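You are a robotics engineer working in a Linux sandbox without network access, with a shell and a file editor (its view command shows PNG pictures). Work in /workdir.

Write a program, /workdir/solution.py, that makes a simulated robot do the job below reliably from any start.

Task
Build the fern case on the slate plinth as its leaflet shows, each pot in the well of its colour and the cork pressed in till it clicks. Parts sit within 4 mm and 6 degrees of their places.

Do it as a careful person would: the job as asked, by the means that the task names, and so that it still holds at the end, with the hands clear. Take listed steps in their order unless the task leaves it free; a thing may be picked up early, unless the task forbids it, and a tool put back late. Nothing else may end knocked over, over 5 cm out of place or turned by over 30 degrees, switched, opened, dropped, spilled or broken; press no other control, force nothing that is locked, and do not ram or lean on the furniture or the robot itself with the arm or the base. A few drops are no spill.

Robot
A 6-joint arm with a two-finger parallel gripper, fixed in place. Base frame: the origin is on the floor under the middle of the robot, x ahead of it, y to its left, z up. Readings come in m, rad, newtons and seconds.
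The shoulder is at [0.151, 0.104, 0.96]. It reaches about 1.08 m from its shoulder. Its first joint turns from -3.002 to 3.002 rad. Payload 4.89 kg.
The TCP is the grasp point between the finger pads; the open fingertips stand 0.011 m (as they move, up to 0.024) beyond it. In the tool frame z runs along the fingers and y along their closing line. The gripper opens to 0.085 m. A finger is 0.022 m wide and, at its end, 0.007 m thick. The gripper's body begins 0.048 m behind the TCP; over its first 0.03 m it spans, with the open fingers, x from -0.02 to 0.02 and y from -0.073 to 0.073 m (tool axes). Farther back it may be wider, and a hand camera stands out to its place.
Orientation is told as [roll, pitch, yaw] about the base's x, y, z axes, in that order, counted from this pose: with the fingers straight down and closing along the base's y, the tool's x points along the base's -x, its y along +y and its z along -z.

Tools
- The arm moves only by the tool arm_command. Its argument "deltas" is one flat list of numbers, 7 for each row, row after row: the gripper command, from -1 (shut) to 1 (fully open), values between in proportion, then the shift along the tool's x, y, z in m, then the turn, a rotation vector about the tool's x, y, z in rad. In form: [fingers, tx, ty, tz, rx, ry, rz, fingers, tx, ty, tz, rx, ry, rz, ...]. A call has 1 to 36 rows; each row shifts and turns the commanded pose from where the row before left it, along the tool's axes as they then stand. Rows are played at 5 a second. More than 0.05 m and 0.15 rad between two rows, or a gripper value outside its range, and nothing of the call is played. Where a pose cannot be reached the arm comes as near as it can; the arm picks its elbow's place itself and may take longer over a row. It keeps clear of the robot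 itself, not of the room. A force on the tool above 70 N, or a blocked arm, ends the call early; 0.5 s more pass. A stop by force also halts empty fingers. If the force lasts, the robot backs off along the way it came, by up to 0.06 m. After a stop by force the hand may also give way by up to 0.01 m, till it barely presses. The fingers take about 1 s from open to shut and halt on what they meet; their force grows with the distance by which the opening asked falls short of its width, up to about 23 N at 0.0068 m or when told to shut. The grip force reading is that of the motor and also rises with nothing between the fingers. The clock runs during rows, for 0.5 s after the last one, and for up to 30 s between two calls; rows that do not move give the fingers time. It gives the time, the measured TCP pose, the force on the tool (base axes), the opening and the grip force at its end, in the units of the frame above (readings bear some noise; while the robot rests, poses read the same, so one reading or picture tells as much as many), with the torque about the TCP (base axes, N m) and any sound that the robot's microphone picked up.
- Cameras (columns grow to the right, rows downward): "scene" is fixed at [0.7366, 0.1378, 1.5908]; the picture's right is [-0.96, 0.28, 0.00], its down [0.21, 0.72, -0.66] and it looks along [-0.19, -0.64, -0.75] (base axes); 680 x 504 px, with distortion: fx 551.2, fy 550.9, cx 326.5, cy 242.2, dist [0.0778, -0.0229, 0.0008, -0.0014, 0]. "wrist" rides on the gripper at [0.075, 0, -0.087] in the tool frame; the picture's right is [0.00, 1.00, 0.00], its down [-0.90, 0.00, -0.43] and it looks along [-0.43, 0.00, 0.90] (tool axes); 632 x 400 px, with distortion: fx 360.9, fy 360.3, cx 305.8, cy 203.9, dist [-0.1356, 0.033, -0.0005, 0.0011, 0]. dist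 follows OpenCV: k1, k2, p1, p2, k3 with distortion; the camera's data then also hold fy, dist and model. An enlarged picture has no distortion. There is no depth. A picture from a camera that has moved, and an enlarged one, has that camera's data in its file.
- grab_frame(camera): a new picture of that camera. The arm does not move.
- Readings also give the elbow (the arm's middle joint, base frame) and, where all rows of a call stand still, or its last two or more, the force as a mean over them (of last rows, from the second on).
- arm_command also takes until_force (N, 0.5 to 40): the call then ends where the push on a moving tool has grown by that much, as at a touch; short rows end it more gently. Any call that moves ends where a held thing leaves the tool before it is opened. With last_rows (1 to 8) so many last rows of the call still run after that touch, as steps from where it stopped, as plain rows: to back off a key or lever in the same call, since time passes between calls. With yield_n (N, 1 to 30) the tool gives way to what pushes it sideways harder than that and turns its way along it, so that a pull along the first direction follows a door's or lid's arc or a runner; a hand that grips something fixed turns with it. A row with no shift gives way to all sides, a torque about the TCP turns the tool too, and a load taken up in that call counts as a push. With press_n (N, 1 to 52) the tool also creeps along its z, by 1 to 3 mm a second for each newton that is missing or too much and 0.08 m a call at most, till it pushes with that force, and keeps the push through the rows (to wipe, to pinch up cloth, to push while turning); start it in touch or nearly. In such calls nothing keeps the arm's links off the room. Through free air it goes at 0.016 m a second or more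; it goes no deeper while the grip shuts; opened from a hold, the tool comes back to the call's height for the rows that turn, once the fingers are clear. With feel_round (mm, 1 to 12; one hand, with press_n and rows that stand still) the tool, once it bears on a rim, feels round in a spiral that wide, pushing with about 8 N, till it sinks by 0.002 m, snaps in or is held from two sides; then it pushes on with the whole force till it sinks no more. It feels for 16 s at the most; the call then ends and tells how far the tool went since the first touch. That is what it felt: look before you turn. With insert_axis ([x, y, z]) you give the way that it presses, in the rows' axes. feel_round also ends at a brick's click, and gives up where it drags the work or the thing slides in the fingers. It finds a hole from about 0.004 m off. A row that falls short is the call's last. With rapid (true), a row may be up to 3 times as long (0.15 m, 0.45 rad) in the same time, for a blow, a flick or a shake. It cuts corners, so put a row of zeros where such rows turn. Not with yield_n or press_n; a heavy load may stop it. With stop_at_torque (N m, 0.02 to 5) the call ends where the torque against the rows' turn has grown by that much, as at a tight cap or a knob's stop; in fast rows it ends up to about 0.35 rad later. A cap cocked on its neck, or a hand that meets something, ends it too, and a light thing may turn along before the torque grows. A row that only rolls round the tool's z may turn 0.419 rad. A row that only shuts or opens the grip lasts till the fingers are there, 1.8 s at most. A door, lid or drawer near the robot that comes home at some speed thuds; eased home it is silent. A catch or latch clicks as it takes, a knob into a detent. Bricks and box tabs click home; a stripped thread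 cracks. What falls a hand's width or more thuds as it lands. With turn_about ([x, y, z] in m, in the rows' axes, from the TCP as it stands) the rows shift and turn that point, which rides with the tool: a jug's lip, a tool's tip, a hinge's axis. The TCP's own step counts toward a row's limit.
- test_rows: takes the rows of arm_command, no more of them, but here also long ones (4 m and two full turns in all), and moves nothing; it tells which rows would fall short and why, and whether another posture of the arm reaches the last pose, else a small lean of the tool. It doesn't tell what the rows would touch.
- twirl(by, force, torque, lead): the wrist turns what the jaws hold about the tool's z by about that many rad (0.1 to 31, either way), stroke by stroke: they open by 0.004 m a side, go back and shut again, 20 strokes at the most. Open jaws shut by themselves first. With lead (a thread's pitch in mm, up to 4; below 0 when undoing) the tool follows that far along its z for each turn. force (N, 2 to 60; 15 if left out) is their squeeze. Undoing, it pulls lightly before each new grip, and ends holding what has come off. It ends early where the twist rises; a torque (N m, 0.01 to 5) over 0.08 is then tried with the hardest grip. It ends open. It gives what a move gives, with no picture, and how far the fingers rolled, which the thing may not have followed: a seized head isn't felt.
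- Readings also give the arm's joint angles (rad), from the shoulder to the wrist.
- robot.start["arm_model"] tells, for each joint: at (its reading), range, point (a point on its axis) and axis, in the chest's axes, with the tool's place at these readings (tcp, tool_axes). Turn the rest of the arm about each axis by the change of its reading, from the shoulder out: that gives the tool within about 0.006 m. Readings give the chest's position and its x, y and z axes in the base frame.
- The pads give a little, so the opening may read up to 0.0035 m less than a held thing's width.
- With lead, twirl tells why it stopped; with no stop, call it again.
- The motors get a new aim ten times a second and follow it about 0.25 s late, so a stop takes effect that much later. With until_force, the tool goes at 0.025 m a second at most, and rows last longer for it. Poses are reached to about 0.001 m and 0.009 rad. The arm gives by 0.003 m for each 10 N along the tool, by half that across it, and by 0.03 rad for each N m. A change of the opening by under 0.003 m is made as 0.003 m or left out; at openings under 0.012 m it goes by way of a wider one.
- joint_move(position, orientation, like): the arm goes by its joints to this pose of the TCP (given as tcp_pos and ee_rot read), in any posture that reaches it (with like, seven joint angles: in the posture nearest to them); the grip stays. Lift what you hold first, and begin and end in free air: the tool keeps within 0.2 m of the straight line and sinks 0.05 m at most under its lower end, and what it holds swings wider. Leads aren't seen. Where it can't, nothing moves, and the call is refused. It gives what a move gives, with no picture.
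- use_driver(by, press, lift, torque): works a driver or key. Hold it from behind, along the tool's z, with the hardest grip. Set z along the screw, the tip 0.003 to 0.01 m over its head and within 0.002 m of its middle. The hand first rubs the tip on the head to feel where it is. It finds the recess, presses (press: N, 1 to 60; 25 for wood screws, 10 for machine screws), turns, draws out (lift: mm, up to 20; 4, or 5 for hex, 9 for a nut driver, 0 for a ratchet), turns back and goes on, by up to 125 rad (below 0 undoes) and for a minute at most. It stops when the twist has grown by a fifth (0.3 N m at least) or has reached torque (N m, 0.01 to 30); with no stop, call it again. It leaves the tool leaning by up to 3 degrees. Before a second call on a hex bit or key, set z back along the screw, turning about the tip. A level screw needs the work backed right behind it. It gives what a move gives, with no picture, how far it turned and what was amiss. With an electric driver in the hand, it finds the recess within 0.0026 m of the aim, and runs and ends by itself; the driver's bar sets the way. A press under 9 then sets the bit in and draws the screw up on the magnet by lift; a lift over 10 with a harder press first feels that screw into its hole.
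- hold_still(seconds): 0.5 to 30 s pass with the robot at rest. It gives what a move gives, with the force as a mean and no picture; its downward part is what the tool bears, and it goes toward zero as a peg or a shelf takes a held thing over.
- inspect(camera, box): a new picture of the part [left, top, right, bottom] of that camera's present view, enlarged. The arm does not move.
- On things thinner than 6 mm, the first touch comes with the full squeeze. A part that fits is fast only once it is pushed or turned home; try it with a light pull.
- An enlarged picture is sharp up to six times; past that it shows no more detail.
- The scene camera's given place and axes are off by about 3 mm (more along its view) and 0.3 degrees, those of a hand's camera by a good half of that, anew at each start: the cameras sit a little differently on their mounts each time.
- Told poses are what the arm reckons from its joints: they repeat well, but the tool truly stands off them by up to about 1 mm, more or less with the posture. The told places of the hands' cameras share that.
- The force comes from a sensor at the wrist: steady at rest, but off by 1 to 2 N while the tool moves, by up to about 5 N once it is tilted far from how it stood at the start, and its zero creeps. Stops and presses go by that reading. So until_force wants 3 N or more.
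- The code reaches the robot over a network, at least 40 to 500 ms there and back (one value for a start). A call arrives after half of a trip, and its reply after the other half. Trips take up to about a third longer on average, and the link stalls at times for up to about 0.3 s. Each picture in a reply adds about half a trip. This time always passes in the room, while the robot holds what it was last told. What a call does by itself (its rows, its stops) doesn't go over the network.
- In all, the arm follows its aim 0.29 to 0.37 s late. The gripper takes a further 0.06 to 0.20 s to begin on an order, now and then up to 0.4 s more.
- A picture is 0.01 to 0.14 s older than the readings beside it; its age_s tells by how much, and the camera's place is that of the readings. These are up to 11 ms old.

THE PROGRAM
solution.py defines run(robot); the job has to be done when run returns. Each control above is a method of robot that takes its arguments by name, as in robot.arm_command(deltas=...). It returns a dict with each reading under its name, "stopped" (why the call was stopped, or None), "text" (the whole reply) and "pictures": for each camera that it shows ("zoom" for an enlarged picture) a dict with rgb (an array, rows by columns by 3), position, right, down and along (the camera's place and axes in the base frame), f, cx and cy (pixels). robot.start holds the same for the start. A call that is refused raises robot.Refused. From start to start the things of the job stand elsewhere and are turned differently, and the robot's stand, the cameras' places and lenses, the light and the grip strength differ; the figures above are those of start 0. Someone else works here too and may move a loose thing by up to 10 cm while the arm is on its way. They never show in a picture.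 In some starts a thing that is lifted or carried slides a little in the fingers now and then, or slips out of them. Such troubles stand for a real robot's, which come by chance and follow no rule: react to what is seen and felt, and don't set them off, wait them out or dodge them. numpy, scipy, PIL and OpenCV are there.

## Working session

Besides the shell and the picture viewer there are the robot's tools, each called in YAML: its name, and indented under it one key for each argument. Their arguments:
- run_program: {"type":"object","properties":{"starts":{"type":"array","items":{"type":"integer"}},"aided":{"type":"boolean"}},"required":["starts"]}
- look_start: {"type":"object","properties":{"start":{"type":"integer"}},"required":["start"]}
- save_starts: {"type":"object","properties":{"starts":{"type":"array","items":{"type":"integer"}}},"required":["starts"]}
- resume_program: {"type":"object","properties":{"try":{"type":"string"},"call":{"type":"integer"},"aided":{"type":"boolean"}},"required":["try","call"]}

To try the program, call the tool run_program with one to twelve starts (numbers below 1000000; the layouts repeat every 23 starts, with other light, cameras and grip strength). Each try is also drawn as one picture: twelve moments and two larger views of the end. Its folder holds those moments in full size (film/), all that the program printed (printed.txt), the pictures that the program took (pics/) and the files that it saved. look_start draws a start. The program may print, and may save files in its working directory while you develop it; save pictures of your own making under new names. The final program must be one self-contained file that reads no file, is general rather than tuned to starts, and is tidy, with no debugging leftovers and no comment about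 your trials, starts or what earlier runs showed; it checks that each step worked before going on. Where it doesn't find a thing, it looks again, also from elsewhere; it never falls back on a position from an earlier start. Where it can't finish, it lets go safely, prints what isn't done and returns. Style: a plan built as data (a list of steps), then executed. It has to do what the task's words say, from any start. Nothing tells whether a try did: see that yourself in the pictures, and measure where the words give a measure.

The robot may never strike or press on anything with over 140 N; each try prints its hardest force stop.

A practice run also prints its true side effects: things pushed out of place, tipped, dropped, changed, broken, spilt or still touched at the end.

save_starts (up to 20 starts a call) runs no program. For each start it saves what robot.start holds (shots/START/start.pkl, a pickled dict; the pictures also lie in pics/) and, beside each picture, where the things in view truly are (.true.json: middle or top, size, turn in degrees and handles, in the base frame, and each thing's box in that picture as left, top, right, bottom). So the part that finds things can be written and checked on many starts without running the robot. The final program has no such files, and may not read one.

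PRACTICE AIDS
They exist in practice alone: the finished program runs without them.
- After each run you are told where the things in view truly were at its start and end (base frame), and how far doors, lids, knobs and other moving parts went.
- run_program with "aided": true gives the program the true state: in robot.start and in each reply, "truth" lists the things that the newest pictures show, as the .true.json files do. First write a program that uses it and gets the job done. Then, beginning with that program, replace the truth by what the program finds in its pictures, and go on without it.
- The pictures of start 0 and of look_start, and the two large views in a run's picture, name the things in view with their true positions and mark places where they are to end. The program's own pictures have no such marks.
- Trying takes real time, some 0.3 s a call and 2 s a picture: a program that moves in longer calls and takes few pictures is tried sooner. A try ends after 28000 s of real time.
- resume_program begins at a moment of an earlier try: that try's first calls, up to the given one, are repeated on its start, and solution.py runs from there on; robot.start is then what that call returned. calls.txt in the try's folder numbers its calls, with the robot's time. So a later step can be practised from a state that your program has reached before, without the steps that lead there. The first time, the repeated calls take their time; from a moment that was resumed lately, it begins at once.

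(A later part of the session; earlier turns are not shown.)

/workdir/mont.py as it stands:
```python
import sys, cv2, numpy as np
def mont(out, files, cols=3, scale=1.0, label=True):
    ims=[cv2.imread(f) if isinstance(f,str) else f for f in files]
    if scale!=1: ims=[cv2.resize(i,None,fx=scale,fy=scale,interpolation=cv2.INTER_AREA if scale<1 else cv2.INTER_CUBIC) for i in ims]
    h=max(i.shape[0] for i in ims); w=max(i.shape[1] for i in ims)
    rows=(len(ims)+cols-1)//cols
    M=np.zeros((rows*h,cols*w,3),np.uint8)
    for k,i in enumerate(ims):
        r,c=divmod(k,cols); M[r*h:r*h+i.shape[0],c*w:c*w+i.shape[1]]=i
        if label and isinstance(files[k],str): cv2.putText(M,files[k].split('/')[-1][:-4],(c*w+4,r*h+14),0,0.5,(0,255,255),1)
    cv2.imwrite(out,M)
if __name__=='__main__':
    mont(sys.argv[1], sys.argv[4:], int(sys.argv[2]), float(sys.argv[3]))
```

View /workdir/tmp/a.png

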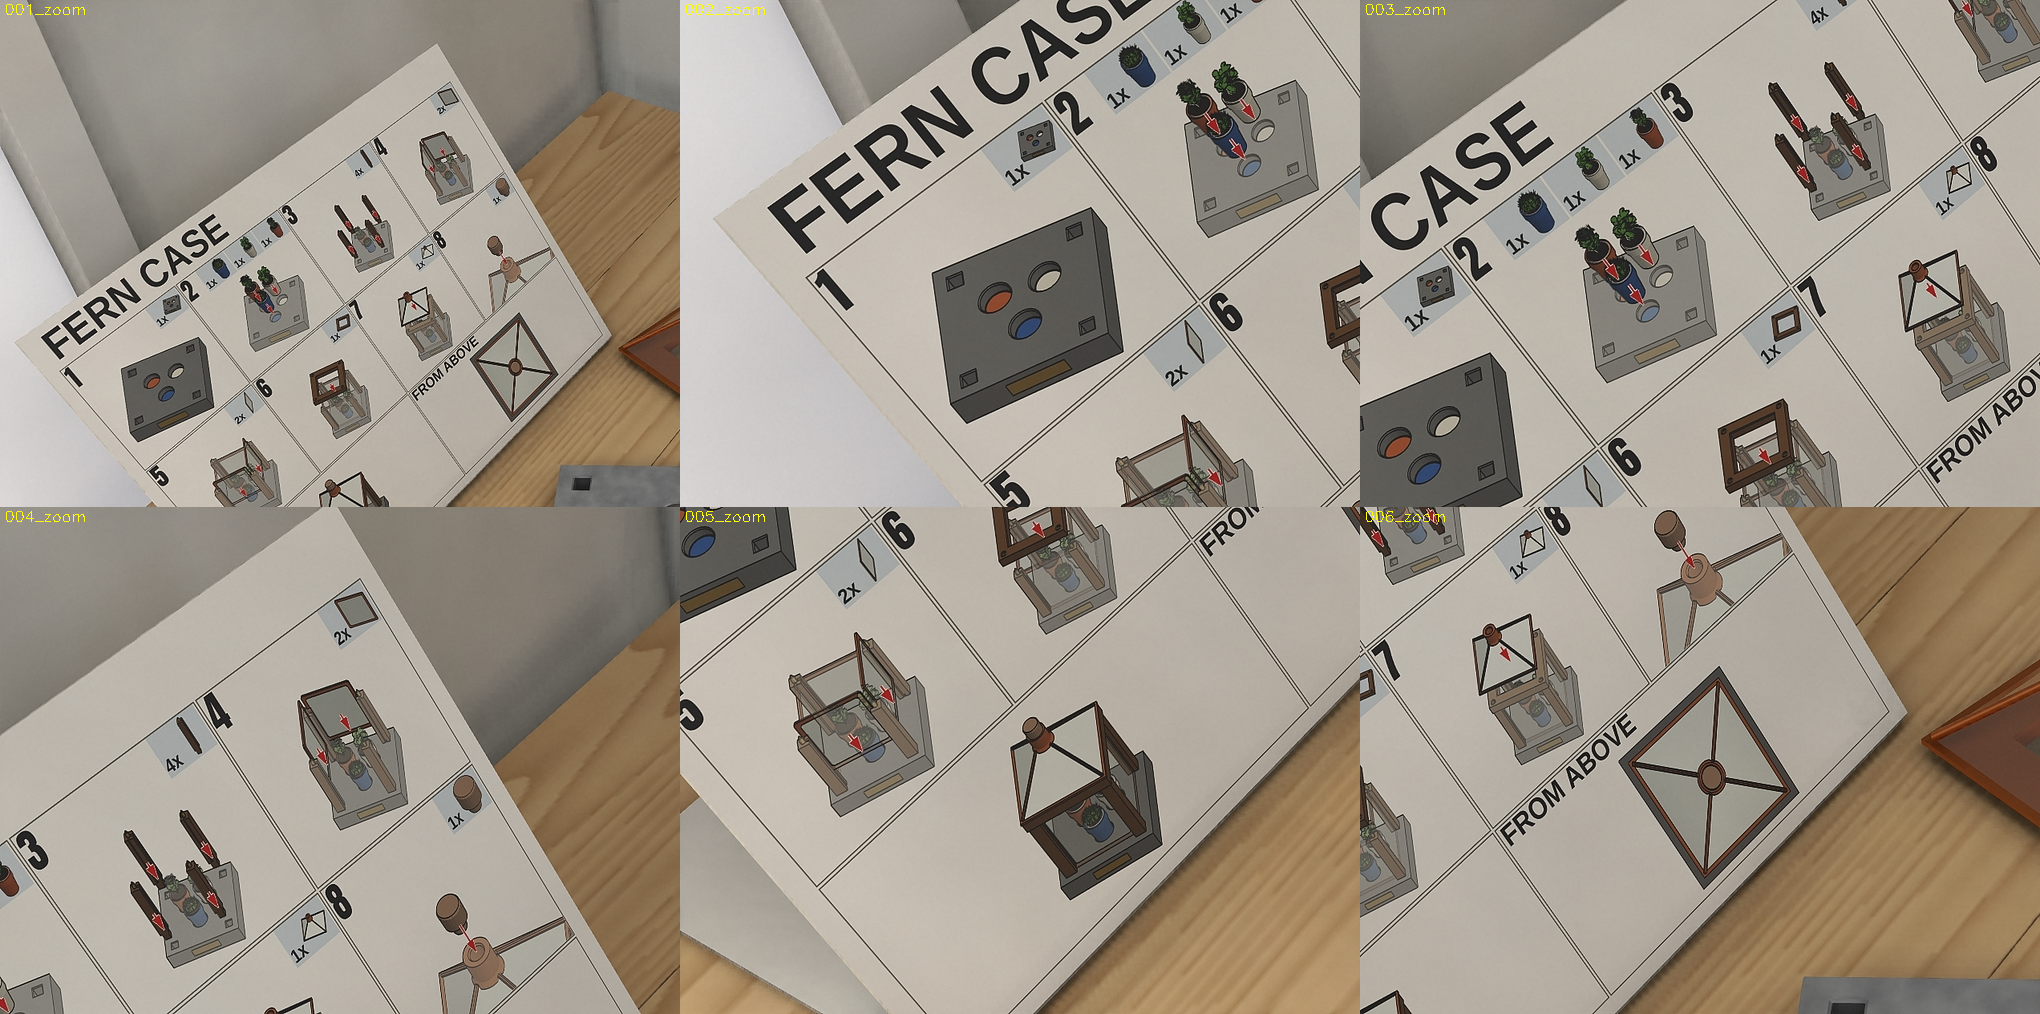

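View /workdir/tmp/b.png

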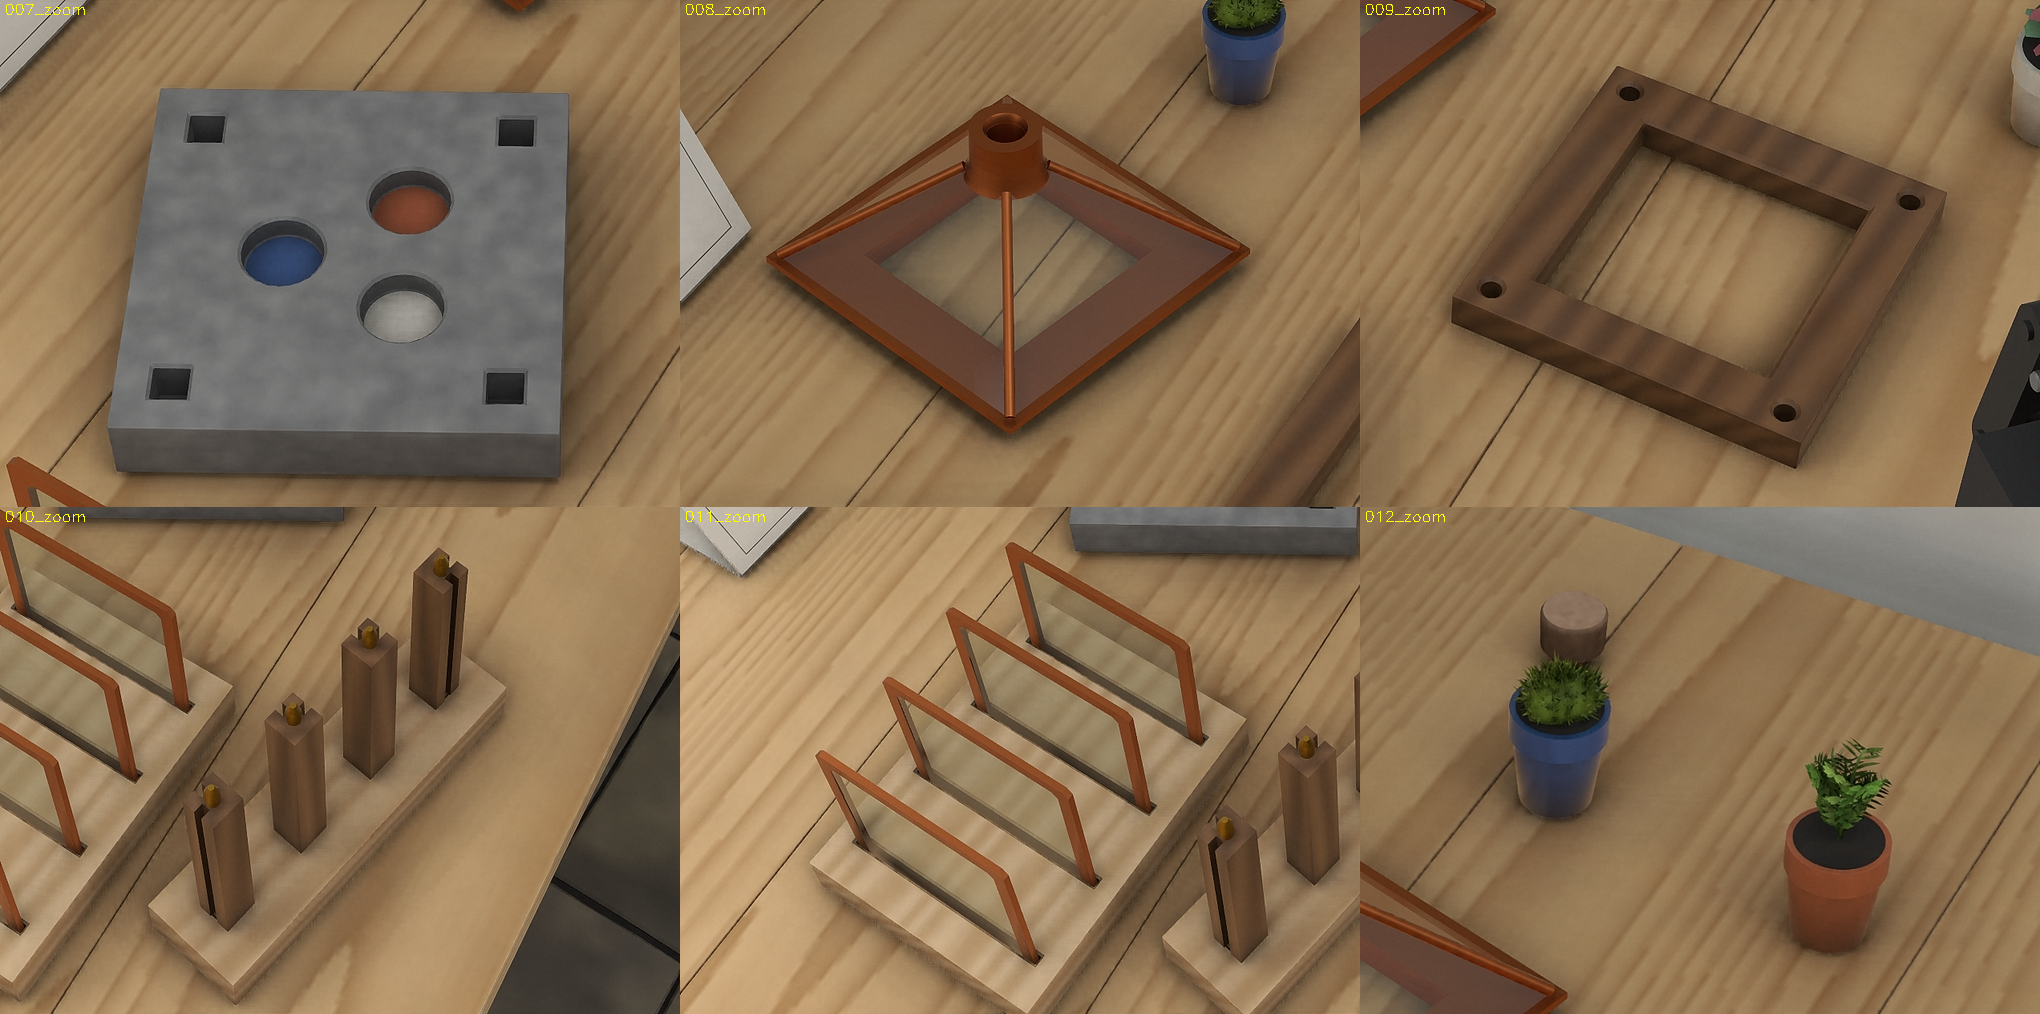

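```bash
cd /workdir; python3 -c "
import json
for i in range(12):
    d=json.load(open(f'shots/{i}/pics/000_scene.true.json'))
    print('---',i)
    for t in d['things']:
        print('  %-16s'%t['name'],t['centre'],t['size'],t['yaw'],t['foot_top_z'])
" | head -220
```

```text
--- 0
  slate plinth     [0.641, -0.497, 0.755] [0.16, 0.16, 0.031] 73.0 [0.74, 0.771]
  fern pot         [0.314, -0.705, 0.778] [0.037, 0.037, 0.076] -166.0 [0.74, 0.816]
  nerve plant pot  [0.223, -0.572, 0.778] [0.037, 0.037, 0.076] 168.0 [0.74, 0.816]
  moss pot         [0.384, -0.801, 0.769] [0.037, 0.037, 0.058] 151.0 [0.74, 0.798]
  corner post      [0.704, -0.194, 0.819] [0.018, 0.018, 0.14] -58.0 [0.748, 0.889]
  corner post      [0.662, -0.22, 0.819] [0.018, 0.018, 0.14] -148.0 [0.748, 0.889]
  corner post      [0.619, -0.247, 0.819] [0.018, 0.018, 0.14] -148.0 [0.748, 0.889]
  corner post      [0.577, -0.273, 0.819] [0.018, 0.018, 0.14] 122.0 [0.748, 0.889]
  clear pane       [0.835, -0.252, 0.803] [0.11, 0.003, 0.11] -49.0 [0.748, 0.858]
  clear pane       [0.802, -0.281, 0.803] [0.11, 0.003, 0.11] -49.0 [0.748, 0.858]
  clear pane       [0.769, -0.311, 0.803] [0.11, 0.003, 0.11] -49.0 [0.748, 0.858]
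  clear pane       [0.736, -0.34, 0.803] [0.11, 0.003, 0.11] -49.0 [0.748, 0.858]
  oak frame        [0.385, -0.539, 0.748] [0.142, 0.142, 0.016] -136.0 [0.74, 0.756]
  glazed roof      [0.516, -0.716, 0.78] [0.144, 0.144, 0.08] -150.0 [0.74, 0.82]
  vent cork        [0.352, -0.875, 0.753] [0.026, 0.026, 0.026] -35.0 [0.74, 0.765]
  post holder      [0.641, -0.233, 0.753] [0.2, 0.056, 0.026] -148.0 [0.74, 0.766]
--- 1
  slate plinth     [0.639, -0.291, 0.755] [0.16, 0.16, 0.031] 63.0 [0.74, 0.771]
  fern pot         [0.772, -0.365, 0.778] [0.037, 0.037, 0.076] 139.0 [0.74, 0.816]
  nerve plant pot  [0.357, -0.51, 0.778] [0.037, 0.037, 0.076] -74.0 [0.74, 0.816]
  moss pot         [0.329, -0.604, 0.769] [0.037, 0.037, 0.058] -177.0 [0.74, 0.798]
  corner post      [0.834, -0.059, 0.819] [0.018, 0.018, 0.14] -49.0 [0.748, 0.889]
  corner post      [0.796, -0.092, 0.819] [0.018, 0.018, 0.14] -139.0 [0.748, 0.889]
  corner post      [0.758, -0.125, 0.819] [0.018, 0.018, 0.14] -139.0 [0.748, 0.889]
  corner post      [0.721, -0.158, 0.819] [0.018, 0.018, 0.14] 131.0 [0.748, 0.889]
  clear pane       [0.92, -0.171, 0.803] [0.11, 0.003, 0.11] -53.0 [0.748, 0.858]
  clear pane       [0.885, -0.198, 0.803] [0.11, 0.003, 0.11] -53.0 [0.748, 0.858]
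  clear pane       [0.85, -0.225, 0.803] [0.11, 0.003, 0.11] -53.0 [0.748, 0.858]
  clear pane       [0.815, -0.252, 0.803] [0.11, 0.003, 0.11] -53.0 [0.748, 0.858]
  oak frame        [0.441, -0.423, 0.748] [0.142, 0.142, 0.016] 128.0 [0.74, 0.756]
  glazed roof      [0.615, -0.567, 0.78] [0.144, 0.144, 0.08] -68.0 [0.74, 0.82]
  vent cork        [0.481, -0.707, 0.753] [0.026, 0.026, 0.026] -71.0 [0.74, 0.765]
--- 2
  slate plinth     [0.723, -0.487, 0.755] [0.16, 0.16, 0.031] 57.0 [0.74, 0.771]
  fern pot         [0.27, -0.66, 0.778] [0.037, 0.037, 0.076] -141.0 [0.74, 0.816]
  nerve plant pot  [0.384, -0.804, 0.778] [0.037, 0.037, 0.076] 74.0 [0.74, 0.816]
  moss pot         [0.437, -0.743, 0.769] [0.037, 0.037, 0.058] -163.0 [0.74, 0.798]
  corner post      [0.747, -0.238, 0.819] [0.018, 0.018, 0.14] -45.0 [0.748, 0.889]
  corner post      [0.711, -0.273, 0.819] [0.018, 0.018, 0.14] -135.0 [0.748, 0.889]
  corner post      [0.676, -0.308, 0.819] [0.018, 0.018, 0.14] -135.0 [0.748, 0.889]
  corner post      [0.64, -0.343, 0.819] [0.018, 0.018, 0.14] 135.0 [0.748, 0.889]
  clear pane       [0.937, -0.272, 0.803] [0.11, 0.003, 0.11] -29.0 [0.748, 0.858]
  clear pane       [0.915, -0.31, 0.803] [0.11, 0.003, 0.11] -29.0 [0.748, 0.858]
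  clear pane       [0.894, -0.349, 0.803] [0.11, 0.003, 0.11] -29.0 [0.748, 0.858]
  clear pane       [0.872, -0.387, 0.803] [0.11, 0.003, 0.11] -29.0 [0.748, 0.858]
  oak frame        [0.405, -0.538, 0.748] [0.142, 0.142, 0.016] 112.0 [0.74, 0.756]
  glazed roof      [0.562, -0.677, 0.78] [0.144, 0.144, 0.08] -133.0 [0.74, 0.82]
  vent cork        [0.587, -0.831, 0.753] [0.026, 0.026, 0.026] 77.0 [0.74, 0.765]
--- 3
  slate plinth     [0.616, -0.348, 0.755] [0.16, 0.16, 0.031] 153.0 [0.74, 0.771]
  fern pot         [0.391, -0.694, 0.778] [0.037, 0.037, 0.076] 91.0 [0.74, 0.816]
  nerve plant pot  [0.305, -0.521, 0.778] [0.037, 0.037, 0.076] 43.0 [0.74, 0.816]
  moss pot         [0.219, -0.595, 0.769] [0.037, 0.037, 0.058] -85.0 [0.74, 0.798]
  corner post      [0.689, -0.058, 0.819] [0.018, 0.018, 0.14] -50.0 [0.748, 0.889]
  corner post      [0.651, -0.091, 0.819] [0.018, 0.018, 0.14] -140.0 [0.748, 0.889]
  corner post      [0.613, -0.123, 0.819] [0.018, 0.018, 0.14] -140.0 [0.748, 0.889]
  corner post      [0.574, -0.155, 0.819] [0.018, 0.018, 0.14] 130.0 [0.748, 0.889]
  clear pane       [0.805, -0.147, 0.803] [0.11, 0.003, 0.11] -45.0 [0.748, 0.858]
  clear pane       [0.774, -0.178, 0.803] [0.11, 0.003, 0.11] -45.0 [0.748, 0.858]
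  clear pane       [0.742, -0.209, 0.803] [0.11, 0.003, 0.11] -45.0 [0.748, 0.858]
  clear pane       [0.711, -0.24, 0.803] [0.11, 0.003, 0.11] -45.0 [0.748, 0.858]
  oak frame        [0.367, -0.38, 0.748] [0.142, 0.142, 0.016] -136.0 [0.74, 0.756]
  glazed roof      [0.492, -0.528, 0.78] [0.144, 0.144, 0.08] -141.0 [0.74, 0.82]
  vent cork        [0.579, -0.702, 0.753] [0.026, 0.026, 0.026] 13.0 [0.74, 0.765]
--- 4
  slate plinth     [0.494, -0.384, 0.755] [0.16, 0.16, 0.031] -40.0 [0.74, 0.771]
  fern pot         [0.229, -0.679, 0.778] [0.037, 0.037, 0.076] 128.0 [0.74, 0.816]
  nerve plant pot  [0.147, -0.637, 0.778] [0.037, 0.037, 0.076] 152.0 [0.74, 0.816]
  moss pot         [0.598, -0.541, 0.769] [0.037, 0.037, 0.058] -4.0 [0.74, 0.798]
  corner post      [0.705, -0.151, 0.819] [0.018, 0.018, 0.14] -45.0 [0.748, 0.889]
  corner post      [0.67, -0.186, 0.819] [0.018, 0.018, 0.14] -135.0 [0.748, 0.889]
  corner post      [0.635, -0.222, 0.819] [0.018, 0.018, 0.14] -135.0 [0.748, 0.889]
  corner post      [0.6, -0.257, 0.819] [0.018, 0.018, 0.14] 135.0 [0.748, 0.889]
  clear pane       [0.878, -0.308, 0.803] [0.11, 0.003, 0.11] -62.0 [0.748, 0.858]
  clear pane       [0.84, -0.329, 0.803] [0.11, 0.003, 0.11] -62.0 [0.748, 0.858]
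  clear pane       [0.801, -0.35, 0.803] [0.11, 0.003, 0.11] -62.0 [0.748, 0.858]
  clear pane       [0.762, -0.371, 0.803] [0.11, 0.003, 0.11] -62.0 [0.748, 0.858]
  oak frame        [0.365, -0.556, 0.748] [0.142, 0.142, 0.016] -107.0 [0.74, 0.756]
  glazed roof      [0.433, -0.899, 0.78] [0.144, 0.144, 0.08] 22.0 [0.74, 0.82]
  vent cork        [0.518, -0.683, 0.753] [0.026, 0.026, 0.026] -82.0 [0.74, 0.765]
--- 5
  slate plinth     [0.578, -0.498, 0.755] [0.16, 0.16, 0.031] -144.0 [0.74, 0.771]
  fern pot         [0.251, -0.683, 0.778] [0.037, 0.037, 0.076] -4.0 [0.74, 0.816]
  nerve plant pot  [0.505, -0.915, 0.778] [0.037, 0.037, 0.076] 38.0 [0.74, 0.816]
  moss pot         [0.318, -0.875, 0.769] [0.037, 0.037, 0.058] 13.0 [0.74, 0.798]
  corner post      [0.722, -0.202, 0.819] [0.018, 0.018, 0.14] -55.0 [0.748, 0.889]
  corner post      [0.681, -0.231, 0.819] [0.018, 0.018, 0.14] -145.0 [0.748, 0.889]
  corner post      [0.64, -0.259, 0.819] [0.018, 0.018, 0.14] -145.0 [0.748, 0.889]
  corner post      [0.598, -0.287, 0.819] [0.018, 0.018, 0.14] 125.0 [0.748, 0.889]
  clear pane       [0.824, -0.343, 0.803] [0.11, 0.003, 0.11] -31.0 [0.748, 0.858]
  clear pane       [0.802, -0.38, 0.803] [0.11, 0.003, 0.11] -31.0 [0.748, 0.858]
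  clear pane       [0.779, -0.418, 0.803] [0.11, 0.003, 0.11] -31.0 [0.748, 0.858]
  clear pane       [0.757, -0.456, 0.803] [0.11, 0.003, 0.11] -31.0 [0.748, 0.858]
  oak frame        [0.327, -0.55, 0.748] [0.142, 0.142, 0.016] -129.0 [0.74, 0.756]
  glazed roof      [0.474, -0.702, 0.78] [0.144, 0.144, 0.08] -112.0 [0.74, 0.82]
  vent cork        [0.657, -0.617, 0.753] [0.026, 0.026, 0.026] -138.0 [0.74, 0.765]
  post holder      [0.66, -0.245, 0.753] [0.2, 0.056, 0.026] -145.0 [0.74, 0.766]
--- 6
  slate plinth     [0.65, -0.497, 0.755] [0.16, 0.16, 0.031] 150.0 [0.74, 0.771]
  fern pot         [0.488, -0.394, 0.778] [0.037, 0.037, 0.076] -97.0 [0.74, 0.816]
  nerve plant pot  [0.237, -0.68, 0.778] [0.037, 0.037, 0.076] -170.0 [0.74, 0.816]
  moss pot         [0.552, -0.764, 0.769] [0.037, 0.037, 0.058] 97.0 [0.74, 0.798]
  corner post      [0.653, -0.177, 0.819] [0.018, 0.018, 0.14] -33.0 [0.748, 0.889]
  corner post      [0.626, -0.218, 0.819] [0.018, 0.018, 0.14] -123.0 [0.748, 0.889]
  corner post      [0.598, -0.26, 0.819] [0.018, 0.018, 0.14] -123.0 [0.748, 0.889]
  corner post      [0.571, -0.302, 0.819] [0.018, 0.018, 0.14] 147.0 [0.748, 0.889]
  clear pane       [0.835, -0.277, 0.803] [0.11, 0.003, 0.11] -39.0 [0.748, 0.858]
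  clear pane       [0.808, -0.311, 0.803] [0.11, 0.003, 0.11] -39.0 [0.748, 0.858]
  clear pane       [0.78, -0.345, 0.803] [0.11, 0.003, 0.11] -39.0 [0.748, 0.858]
  clear pane       [0.752, -0.379, 0.803] [0.11, 0.003, 0.11] -39.0 [0.748, 0.858]
  oak frame        [0.342, -0.531, 0.748] [0.142, 0.142, 0.016] -88.0 [0.74, 0.756]
  glazed roof      [0.485, -0.66, 0.78] [0.144, 0.144, 0.08] -137.0 [0.74, 0.82]
  vent cork        [0.395, -0.722, 0.753] [0.026, 0.026, 0.026] -102.0 [0.74, 0.765]
  post holder      [0.612, -0.239, 0.753] [0.2, 0.056, 0.026] -123.0 [0.74, 0.766]
--- 7
  slate plinth     [0.593, -0.381, 0.755] [0.16, 0.16, 0.031] 32.0 [0.74, 0.771]
  fern pot         [0.457, -0.676, 0.778] [0.037, 0.037, 0.076] 156.0 [0.74, 0.816]
  nerve plant pot  [0.425, -0.754, 0.778] [0.037, 0.037, 0.076] -3.0 [0.74, 0.816]
  moss pot         [0.618, -0.797, 0.769] [0.037, 0.037, 0.058] 141.0 [0.74, 0.798]
  corner post      [0.777, -0.15, 0.819] [0.018, 0.018, 0.14] -45.0 [0.748, 0.889]
  corner post      [0.741, -0.185, 0.819] [0.018, 0.018, 0.14] -135.0 [0.748, 0.889]
  corner post      [0.706, -0.22, 0.819] [0.018, 0.018, 0.14] -135.0 [0.748, 0.889]
  corner post      [0.67, -0.255, 0.819] [0.018, 0.018, 0.14] 135.0 [0.748, 0.889]
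  clear pane       [0.933, -0.334, 0.803] [0.11, 0.003, 0.11] -83.0 [0.748, 0.858]
  clear pane       [0.889, -0.339, 0.803] [0.11, 0.003, 0.11] -83.0 [0.748, 0.858]
  clear pane       [0.845, -0.345, 0.803] [0.11, 0.003, 0.11] -83.0 [0.748, 0.858]
  clear pane       [0.802, -0.35, 0.803] [0.11, 0.003, 0.11] -83.0 [0.748, 0.858]
  oak frame        [0.393, -0.543, 0.748] [0.142, 0.142, 0.016] 144.0 [0.74, 0.756]
  glazed roof      [0.512, -0.884, 0.78] [0.144, 0.144, 0.08] 28.0 [0.74, 0.82]
  vent cork        [0.307, -0.659, 0.753] [0.026, 0.026, 0.026] -62.0 [0.74, 0.765]
--- 8
  slate plinth     [0.725, -0.372, 0.755] [0.16, 0.16, 0.031] 129.0 [0.74, 0.771]
  fern pot         [0.395, -0.562, 0.778] [0.037, 0.037, 0.076] -146.0 [0.74, 0.816]
  nerve plant pot  [0.529, -0.22, 0.778] [0.037, 0.037, 0.076] 160.0 [0.74, 0.816]
  moss pot         [0.407, -0.639, 0.769] [0.037, 0.037, 0.058] -123.0 [0.74, 0.798]
  corner post      [0.751, -0.09, 0.819] [0.018, 0.018, 0.14] -45.0 [0.748, 0.889]
  corner post      [0.715, -0.125, 0.819] [0.018, 0.018, 0.14] -135.0 [0.748, 0.889]
  corner post      [0.68, -0.161, 0.819] [0.018, 0.018, 0.14] -135.0 [0.748, 0.889]
  corner post      [0.645, -0.196, 0.819] [0.018, 0.018, 0.14] 135.0 [0.748, 0.889]
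  clear pane       [0.919, -0.147, 0.803] [0.11, 0.003, 0.11] -60.0 [0.748, 0.858]
  clear pane       [0.881, -0.169, 0.803] [0.11, 0.003, 0.11] -60.0 [0.748, 0.858]
  clear pane       [0.843, -0.192, 0.803] [0.11, 0.003, 0.11] -60.0 [0.748, 0.858]
  clear pane       [0.805, -0.214, 0.803] [0.11, 0.003, 0.11] -60.0 [0.748, 0.858]
  oak frame        [0.428, -0.386, 0.748] [0.142, 0.142, 0.016] -136.0 [0.74, 0.756]
  glazed roof      [0.549, -0.557, 0.78] [0.144, 0.144, 0.08] -134.0 [0.74, 0.82]
  vent cork        [0.59, -0.717, 0.753] [0.026, 0.026, 0.026] 157.0 [0.74, 0.765]
--- 9
  slate plinth     [0.624, -0.423, 0.755] [0.16, 0.16, 0.031] -137.0 [0.74, 0.771]
  fern pot         [0.619, -0.78, 0.778] [0.037, 0.037, 0.076] -100.0 [0.74, 0.816]
  moss pot         [0.438, -0.759, 0.769] [0.037, 0.037, 0.058] -37.0 [0.74, 0.798]
  corner post      [0.674, -0.126, 0.819] [0.018, 0.018, 0.14] -42.0 [0.748, 0.889]
  corner post      [0.641, -0.163, 0.819] [0.018, 0.018, 0.14] -132.0 [0.748, 0.889]
  corner post      [0.607, -0.2, 0.819] [0.018, 0.018, 0.14] -132.0 [0.748, 0.889]
  corner post      [0.574, -0.238, 0.819] [0.018, 0.018, 0.14] 138.0 [0.748, 0.889]
  clear pane       [0.875, -0.248, 0.803] [0.11, 0.003, 0.11] -55.0 [0.748, 0.858]
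  clear pane       [0.839, -0.273, 0.803] [0.11, 0.003, 0.11] -55.0 [0.748, 0.858]
  clear pane       [0.803, -0.298, 0.803] [0.11, 0.003, 0.11] -55.0 [0.748, 0.858]
  clear pane       [0.767, -0.323, 0.803] [0.11, 0.003, 0.11] -55.0 [0.748, 0.858]
  oak frame        [0.397, -0.494, 0.748] [0.142, 0.142, 0.016] -136.0 [0.74, 0.756]
  glazed roof      [0.501, -0.644, 0.78] [0.144, 0.144, 0.08] -142.0 [0.74, 0.82]
  post holder      [0.624, -0.182, 0.753] [0.2, 0.056, 0.026] -132.0 [0.74, 0.766]
  pane holder      [0.821, -0.286, 0.753] [0.176, 0.136, 0.026] -145.0 [0.74, 0.766]
  thumb button     [0.97, 0.006, 0.748] [0.025, 0.025, 0.015] -135.0 [0.74, 0.755]
--- 10
  slate plinth     [0.596, -0.469, 0.755] [0.16, 0.16, 0.031] -163.0 [0.74, 0.771]
  fern pot         [0.203, -0.554, 0.778] [0.037, 0.037, 0.076] 76.0 [0.74, 0.816]
  nerve plant pot  [0.479, -0.299, 0.778] [0.037, 0.037, 0.076] -164.0 [0.74, 0.816]
  moss pot         [0.389, -0.748, 0.769] [0.037, 0.037, 0.058] -150.0 [0.74, 0.798]
  corner post      [0.704, -0.105, 0.819] [0.018, 0.018, 0.14] -39.0 [0.748, 0.889]
  corner post      [0.672, -0.144, 0.819] [0.018, 0.018, 0.14] -129.0 [0.748, 0.889]
  corner post      [0.641, -0.183, 0.819] [0.018, 0.018, 0.14] -129.0 [0.748, 0.889]
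  corner post      [0.61, -0.222, 0.819] [0.018, 0.018, 0.14] 141.0 [0.748, 0.889]
  clear pane       [0.797, -0.205, 0.803] [0.11, 0.003, 0.11] -40.0 [0.748, 0.858]
  clear pane       [0.769, -0.238, 0.803] [0.11, 0.003, 0.11] -40.0 [0.748, 0.858]
  clear pane       [0.741, -0.272, 0.803] [0.11, 0.003, 0.11] -40.0 [0.748, 0.858]
  clear pane       [0.712, -0.306, 0.803] [0.11, 0.003, 0.11] -40.0 [0.748, 0.858]
  oak frame        [0.357, -0.531, 0.748] [0.142, 0.142, 0.016] -133.0 [0.74, 0.756]
  glazed roof      [0.48, -0.655, 0.78] [0.144, 0.144, 0.08] -123.0 [0.74, 0.82]
  vent cork        [0.259, -0.701, 0.753] [0.026, 0.026, 0.026] -119.0 [0.74, 0.765]
--- 11
  slate plinth     [0.712, -0.447, 0.755] [0.16, 0.16, 0.031] 41.0 [0.74, 0.771]
  fern pot         [0.45, -0.762, 0.778] [0.037, 0.037, 0.076] 82.0 [0.74, 0.816]
  nerve plant pot  [0.587, -0.287, 0.778] [0.037, 0.037, 0.076] -136.0 [0.74, 0.816]
  moss pot         [0.298, -0.653, 0.769] [0.037, 0.037, 0.058] 83.0 [0.74, 0.798]
  corner post      [0.771, -0.096, 0.819] [0.018, 0.018, 0.14] -62.0 [0.748, 0.889]
  corner post      [0.727, -0.12, 0.819] [0.018, 0.018, 0.14] -152.0 [0.748, 0.889]
  corner post      [0.683, -0.144, 0.819] [0.018, 0.018, 0.14] -152.0 [0.748, 0.889]
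  corner post      [0.639, -0.168, 0.819] [0.018, 0.018, 0.14] 118.0 [0.748, 0.889]
  clear pane       [0.929, -0.205, 0.803] [0.11, 0.003, 0.11] -43.0 [0.748, 0.858]
  clear pane       [0.899, -0.237, 0.803] [0.11, 0.003, 0.11] -43.0 [0.748, 0.858]
  clear pane       [0.869, -0.269, 0.803] [0.11, 0.003, 0.11] -43.0 [0.748, 0.858]
  clear pane       [0.839, -0.301, 0.803] [0.11, 0.003, 0.11] -43.0 [0.748, 0.858]
  oak frame        [0.427, -0.406, 0.748] [0.142, 0.142, 0.016] -130.0 [0.74, 0.756]
  glazed roof      [0.532, -0.609, 0.78] [0.144, 0.144, 0.08] -174.0 [0.74, 0.82]
  vent cork        [0.611, -0.346, 0.753] [0.026, 0.026, 0.026] 35.0 [0.74, 0.765]
  post holder      [0.705, -0.132, 0.753] [0.2, 0.056, 0.026] -152.0 [0.74, 0.766]
```

```bash
cd /workdir; cat > devlib.py <<'EOF'
import numpy as np, math, time
from scipy.spatial.transform import Rotation as Rot
R0=np.diag([-1.,1.,-1.])
def rot_of(rpy): return Rot.from_euler('xyz',rpy).as_matrix()@R0
def rpy_of(R): return Rot.from_matrix(R@R0).as_euler('xyz')
def down(yaw,pitch=0.): return rot_of([0,pitch,yaw])
class Arm:
    def __init__(s,robot):
        s.r=robot; s.last=robot.start; s.p=np.array(s.last['tcp_pos']); s.R=rot_of(s.last['ee_rot']); s.g=1. if s.last['grip_width']>0.08 else -1.
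    def rows(s,p,R,step=0.04,turn=0.13,g=None):
        g=s.g if g is None else g
        d=np.array(p)-s.p; w=Rot.from_matrix(s.R.T@R).as_rotvec()
        n=max(1,int(math.ceil(max(np.linalg.norm(d)/step,np.linalg.norm(w)/turn))))
        out=[]; Rk=s.R
        for i in range(n):
            out.append([g,*(Rk.T@d/n),*(w/n)]); Rk=Rk@Rot.from_rotvec(w/n).as_matrix()
        s.p=np.array(p,float); s.R=R; s.g=g
        return out
    def play(s,rows,**k):
        for i in range(0,len(rows),36):
            t=time.time()
            r=s.r.arm_command(deltas=[float(x) for row in rows[i:i+36] for x in row],**k)
            s.last=r
            print('cmd',np.round(s.p,4),np.round(rpy_of(s.R),3),'->',r['tcp_pos'],r['ee_rot'],'F',r['force'],'T',r['ft_torque'],'w',r['grip_width'],r['grip_force'],r['stopped'],'pics',list(r.get('pictures',{})),'t',r['t'],'real %.1f'%(time.time()-t))
        return r
    def go(s,p,R=None,g=None,step=0.04,**k):
        return s.play(s.rows(p,s.R if R is None else R,g=g,step=step),**k)
    def grip(s,w):
        s.g=-1. if w<=0 else 2*w/0.085-1
        return s.play([[s.g,0,0,0,0,0,0]])
    def sync(s):
        s.p=np.array(s.last['tcp_pos']); s.R=rot_of(s.last['ee_rot'])
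    def view(s,target,yaw,dist,pitch=0.):
        R=down(yaw,pitch); cam=np.array(target)-R@np.array([-0.43,0,0.9028])*dist
        return cam-R@np.array([0.075,0,-0.087]),R
EOF
cat > solution.py <<'EOF'
import sys; sys.path.insert(0,'/workdir')
from devlib import *
def run(robot):
    a=Arm(robot)
    print(robot.start['truth'])
    a.go([0.45,-0.3,1.05])
    print(a.last['text']); print(a.last.keys())
    c=[0.641,-0.497,0.77]
    for yaw in (-0.3,-1.87,-3.3):
        p,R=a.view(c,yaw,0.27)
        if yaw<-3: a.go(p,down(-2.6))
        a.go(p,R)
        t=time.time(); r=robot.inspect(camera='wrist',box=[130,60,490,340]); print(time.time()-t, r['text'], r.keys())
        print(a.last['joint angles'])
    t=time.time(); r=robot.joint_move(position=[0.5,-0.4,1.0],orientation=[0,0,-0.7]); print(time.time()-t,r['text'])
    t=time.time(); r=robot.grab_frame(camera='wrist'); print(time.time()-t,r['text'],r.keys())
    t=time.time(); r=robot.hold_still(seconds=0.5); print(time.time()-t,r['text'],r.keys())
    t=time.time(); r=robot.test_rows(deltas=[1,-0.6,0,0,0,0,0]); print(time.time()-t,r['text'],r.keys())
EOF
```

```text
(no output)
```

run_program:
  starts: [0]
  aided: true

```text
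start 0: the program ran to its end; ended at 19 s after 12 calls; force stops 0; side effects: none; picture: runs/003_start0/film.png
truly, at the start (base frame, m): slate plinth middle [0.641, -0.497, 0.755], turned 73.0 degrees; fern pot middle [0.314, -0.705, 0.778], turned -166.0 degrees; nerve plant pot middle [0.223, -0.572, 0.778], turned 168.0 degrees; moss pot middle [0.384, -0.801, 0.769], turned 151.0 degrees; corner post middle [0.704, -0.194, 0.819], turned -58.0 degrees; corner post middle [0.662, -0.22, 0.819], turned -148.0 degrees; corner post middle [0.619, -0.247, 0.819], turned -148.0 degrees; corner post middle [0.577, -0.273, 0.819], turned 122.0 degrees; clear pane middle [0.835, -0.252, 0.803], turned -49.0 degrees; clear pane middle [0.802, -0.281, 0.803], turned -49.0 degrees; clear pane middle [0.769, -0.311, 0.803], turned -49.0 degrees; clear pane middle [0.736, -0.34, 0.803], turned -49.0 degrees; oak frame middle [0.385, -0.539, 0.748], turned -136.0 degrees; glazed roof middle [0.516, -0.716, 0.78], turned -150.0 degrees; vent cork middle [0.352, -0.875, 0.753], turned -35.0 degrees; post holder middle [0.641, -0.233, 0.753], turned -148.0 degrees
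truly, at the end (base frame, m): slate plinth middle [0.641, -0.497, 0.755], turned 73.0 degrees; fern pot middle [0.314, -0.705, 0.778], turned -166.0 degrees; nerve plant pot middle [0.223, -0.572, 0.778], turned 168.0 degrees; moss pot middle [0.384, -0.801, 0.769], turned 151.0 degrees; corner post middle [0.704, -0.194, 0.819], turned -58.0 degrees; corner post middle [0.662, -0.22, 0.819], turned -148.0 degrees; corner post middle [0.619, -0.247, 0.819], turned -148.0 degrees; corner post middle [0.577, -0.273, 0.819], turned 122.0 degrees; clear pane middle [0.835, -0.252, 0.803], turned -49.0 degrees; clear pane middle [0.802, -0.281, 0.803], turned -49.0 degrees; clear pane middle [0.769, -0.311, 0.803], turned -49.0 degrees; clear pane middle [0.736, -0.34, 0.803], turned -49.0 degrees; oak frame middle [0.385, -0.539, 0.748], turned -136.0 degrees; glazed roof middle [0.516, -0.716, 0.78], turned -150.0 degrees; post holder middle [0.641, -0.233, 0.753], turned -148.0 degrees; pane holder middle [0.786, -0.296, 0.753], turned -139.0 degrees
es; it has an f, cx and cy of its own dict_keys(['stopped', 'text', '1.33 times; it has an f, cx and cy of its own', 'truth', 'pictures'])
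[-0.916, 0.623, 0.0, 1.302, 1.922, 1.571, -0.616]
cmd [ 0.6531 -0.4577  0.9268] [ 0.    0.   -1.87] -> [0.6535, -0.4573, 0.9273] [-0.002, -0.003, -1.875] F [-0.4, -0.1, -0.1] T [0.0, -0.07, -0.01] w 0.0853 0.1 None pics [] t 7.8 real 1.2
0.8787839412689209 1.33 times; it has an f, cx and cy of its own dict_keys(['stopped', 'text', '1.33 times; it has an f, cx and cy of its own', 'truth', 'pictures'])
[-0.834, 0.674, 0.0, 1.216, 1.888, 1.574, 1.04]
cmd [ 0.6816 -0.5035  0.9268] [ 0.   0.  -2.6] -> [0.6815, -0.5032, 0.9269] [0.002, 0.002, -2.6] F [-0.1, 0.1, 0.2] T [-0.02, 0.0, 0.0] w 0.0853 0.0 None pics [] t 10.5 real 0.7
cmd [ 0.6816 -0.5035  0.9268] [0.    0.    2.983] -> [0.6819, -0.5031, 0.9267] [0.0, 0.0, 2.981] F [-0.4, 0.9, -0.1] T [-0.12, -0.05, 0.0] w 0.0853 0.0 None pics [] t 12.6 real 0.8
0.6704385280609131 1.33 times; it has an f, cx and cy of its own dict_keys(['stopped', 'text', '1.33 times; it has an f, cx and cy of its own', 'truth', 'pictures'])
[-0.848, 0.805, 0.0, 0.988, 1.792, 1.571, 2.454]
1.353461503982544 t: 17.1
tcp_pos: [0.4997, -0.4001, 1.0003]
ee_rot: [-0.002, -0.004, -0.705]
force: [0.2, 0.3, -0.2]
ft_torque: [-0.03, 0.03, 0.01]
grip_width: 0.0853
grip_force: 0.1
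joint angles: [-0.965, 0.258, 0.0, 1.648, 1.909, 1.571, -0.26]
elbow: [0.1271, -0.085, 1.3708]
chest position: [0.0001, -0.0001, 0.9598]
chest axes: [[1.0, 0.0, 0.0], [0.0, 1.0, 0.0], [0.0, 0.0, 1.0]]
0.6645662784576416 taken dict_keys(['stopped', 'text', 'taken', 'truth', 'pictures'])
0.4486672878265381 t: 18.9
tcp_pos: [0.4997, -0.4002, 1.0003]
ee_rot: [-0.002, -0.002, -0.696]
force: [0.5, -0.1, 0.0]
mean force: [-0.08, 0.07, -0.24]
ft_torque: [0.03, 0.09, 0.01]
grip_width: 0.0853
grip_force: 0.1
joint angles: [-0.965, 0.258, 0.0, 1.648, 1.908, 1.571, -0.269]
elbow: [0.1271, -0.085, 1.3708]
chest position: [0.0001, -0.0001, 0.9598]
chest axes: [[1.0, 0.0, 0.0], [0.0, 1.0, 0.0], [0.0, 0.0, 1.0]] dict_keys(['stopped', 'text', 't', 'tcp_pos', 'ee_rot', 'force', 'mean force', 'ft_torque', 'grip_width', 'grip_force', 'joint angles', 'elbow', 'chest position', 'chest axes', 'truth', 'pictures'])
0.4012281894683838 would fall short: row 1 (row 1: joint 3 at its end (1 is at the shoulder); short by 0.316 m and 0.0 rad; no clear posture reaches the last pose from here) dict_keys(['stopped', 'text', 'would fall short', 'truth', 'pictures'])
```

```bash
cd /workdir; cat runs/003_start0/printed.txt | head -40 | cut -c1-1500; ls runs/003_start0/pics; P=runs/003_start0/pics; cat $P/00[1-9]*json;  python3 mont.py tmp/a.png 2 1.5 $P/00[1-9]*.png $P/01*.png
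```

```text
[{'name': 'slate plinth', 'centre': [0.641, -0.497, 0.755], 'size': [0.16, 0.16, 0.031], 'yaw': 73.0, 'tilt': 0, 'foot_top_z': [0.74, 0.771]}, {'name': 'fern pot', 'centre': [0.314, -0.705, 0.778], 'size': [0.037, 0.037, 0.076], 'yaw': -166.0, 'tilt': 0, 'foot_top_z': [0.74, 0.816]}, {'name': 'nerve plant pot', 'centre': [0.223, -0.572, 0.778], 'size': [0.037, 0.037, 0.076], 'yaw': 168.0, 'tilt': 0, 'foot_top_z': [0.74, 0.816]}, {'name': 'moss pot', 'centre': [0.384, -0.801, 0.769], 'size': [0.037, 0.037, 0.058], 'yaw': 151.0, 'tilt': 0, 'foot_top_z': [0.74, 0.798]}, {'name': 'corner post', 'centre': [0.704, -0.194, 0.819], 'size': [0.018, 0.018, 0.14], 'yaw': -58.0, 'tilt': 0, 'foot_top_z': [0.748, 0.889]}, {'name': 'corner post', 'centre': [0.662, -0.22, 0.819], 'size': [0.018, 0.018, 0.14], 'yaw': -148.0, 'tilt': 0, 'foot_top_z': [0.748, 0.889]}, {'name': 'corner post', 'centre': [0.619, -0.247, 0.819], 'size': [0.018, 0.018, 0.14], 'yaw': -148.0, 'tilt': 0, 'foot_top_z': [0.748, 0.889]}, {'name': 'corner post', 'centre': [0.577, -0.273, 0.819], 'size': [0.018, 0.018, 0.14], 'yaw': 122.0, 'tilt': 0, 'foot_top_z': [0.748, 0.889]}, {'name': 'clear pane', 'centre': [0.835, -0.252, 0.803], 'size': [0.11, 0.003, 0.11], 'yaw': -49.0, 'tilt': 0, 'foot_top_z': [0.748, 0.858]}, {'name': 'clear pane', 'centre': [0.802, -0.281, 0.803], 'size': [0.11, 0.003, 0.11], 'yaw': -49.0, 'tilt': 0, 'foot_top_z': [0.748, 0.858]}, {'name': 'clear pane', 'centre': [0.769, -0.311, 0.803], 'size': 
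cmd [ 0.45 -0.3   1.05] [0. 0. 0.] -> [0.4501, -0.3007, 1.05] [0.002, 0.0, 0.0] F [-0.4, -0.1, -0.4] T [0.0, -0.06, 0.0] w 0.0853 0.0 None pics [] t 1.6 real 0.5
t: 1.6
tcp_pos: [0.4501, -0.3007, 1.05]
ee_rot: [0.002, 0.0, 0.0]
force: [-0.4, -0.1, -0.4]
ft_torque: [0.0, -0.06, 0.0]
grip_width: 0.0853
grip_force: 0.0
joint angles: [-0.932, -0.017, 0.0, 1.826, 1.808, 1.569, -0.934]
elbow: [0.061, 0.0098, 1.385]
joints allow a turn about the tool's z of: [3.84, -2.094]
chest position: [0.0001, -0.0002, 0.9598]
chest axes: [[1.0, -0.0001, 0.0], [0.0001, 1.0, 0.0001], [0.0, -0.0001, 1.0]]
dict_keys(['stopped', 'text', 't', 'tcp_pos', 'ee_rot', 'force', 'ft_torque', 'grip_width', 'grip_force', 'joint angles', 'elbow', "joints allow a turn about the tool's z of", 'chest position', 'chest axes', 'truth', 'pictures'])
cmd [ 0.6017 -0.4849  0.9268] [ 0.   0.  -0.3] -> [0.6018, -0.4855, 0.9259] [0.002, 0.003, -0.298] F [-0.2, -0.4, -0.2] T [0.05, -0.03, 0.01] w 0.0853 0.0 None pics [] t 3.9 real 0.9
0.6407890319824219 1.33 times; it has an f, cx and cy of its own dict_keys(['stopped', 'text', '1.33 times; it has an f, cx and cy of its own', 'truth', 'pictures'])
[-0.916, 0.623, 0.0, 1.302, 1.922, 1.571, -0.616]
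cmd [ 0.6531 -0.4577  0.9268] [ 0.    0.   -1.87] -> [0.6535, -0.4573, 0.9273] [-0.002, -0.003, -1.875] F [-0.4, -0.1, -0.1] T [0.0, -0.07, -0.01] w 0.0853 0.1 None pics [] t 7.8 real 1.2
0.8787839412689209 1.33 times; it has an f, cx and cy of its own dict_keys(['stopped', 'text', '1.33 times; it has an f, cx and cy of its own', 'truth', 'pictures'])
[-0.834, 0.674, 0.0, 1.216, 1.888, 1.574, 1.04]
cmd [ 0.6816 -0.5035  0.9268] [ 0.   0.  -2.6] -> [0.6815, -0.5032, 0.9269] [0.002, 0.002, -2.6] F [-0.1, 0.1, 0.2] T [-0.02, 0.0, 0.0] w 0.0853 0.0 None pics [] t 10.5 real 0.7
cmd [ 0.6816 -0.5035  0.9268] [0.    0.    2.983] -> [0.6819, -0.5031, 0.9267] [0.0, 0.0, 2.981] F [-0.4, 0.9, -0.1] T [-0.12, -0.05, 0.0] w 0.0853 0.0 None pics [] t 12.6 real 0.8
0.6704385280609131 1.33 times; it has an f, cx and cy of its own dict_keys(['stopped', 'text', '1.33 times; it has an f, cx and cy of its own', 'truth', 'pictures'])
[-0.848, 0.805, 0.0, 0.988, 1.792, 1.571, 2.454]
1.353461503982544 t: 17.1
tcp_pos: [0.4997, -0.4001, 1.0003]
ee_rot: [-0.002, -0.004, -0.705]
force: [0.2, 0.3, -0.2]
ft_torque: [-0.03, 0.03, 0.01]
grip_width: 0.0853
grip_force: 0.1
joint angles: [-0.965, 0.258, 0.0, 1.648, 1.909, 1.571, -0.26]
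elbow: [0.1271, -0.085, 1.3708]
chest position: [0.0001, -0.0001, 0.9598]
chest axes: [[1.0, 0.0, 0.0], [0.0, 1.0, 0.0], [0.0, 0.0, 1.0]]
0.6645662784576416 taken dict_keys(['stopped', 'text', 'taken', 'truth', 'pictures'])
0.4486672878265381 t: 18.9
tcp_pos: [0.4997, -0.4002, 1.0003]
ee_rot: [-0.002, -0.002, -0.696]
000_scene.json
000_scene.png
000_wrist.json
000_wrist.png
003_zoom.json
003_zoom.png
006_zoom.json
006_zoom.png
009_zoom.json
009_zoom.png
012_wrist.json
012_wrist.png
{"position": [0.531, -0.4637, 1.0139], "right": [0.2952, 0.9554, -0.0], "down": [0.8625, -0.2665, 0.4302], "along": [0.4109, -0.1271, -0.9028], "f": 481.7, "cx": 310.2, "cy": 203.3, "age_s": 0.05}{"position": [0.6775, -0.3858, 1.0145], "right": [0.9546, -0.2979, -0.0028], "down": [-0.2672, -0.8603, 0.434], "along": [-0.1316, -0.4136, -0.9009], "f": 481.7, "cx": 310.2, "cy": 203.3, "age_s": 0.024}{"position": [0.7568, -0.5151, 1.0143], "right": [-0.1589, -0.9873, 0.0012], "down": [-0.8912, 0.144, 0.4302], "along": [-0.425, 0.0672, -0.9027], "f": 481.7, "cx": 310.2, "cy": 203.3, "age_s": 0.052}
```

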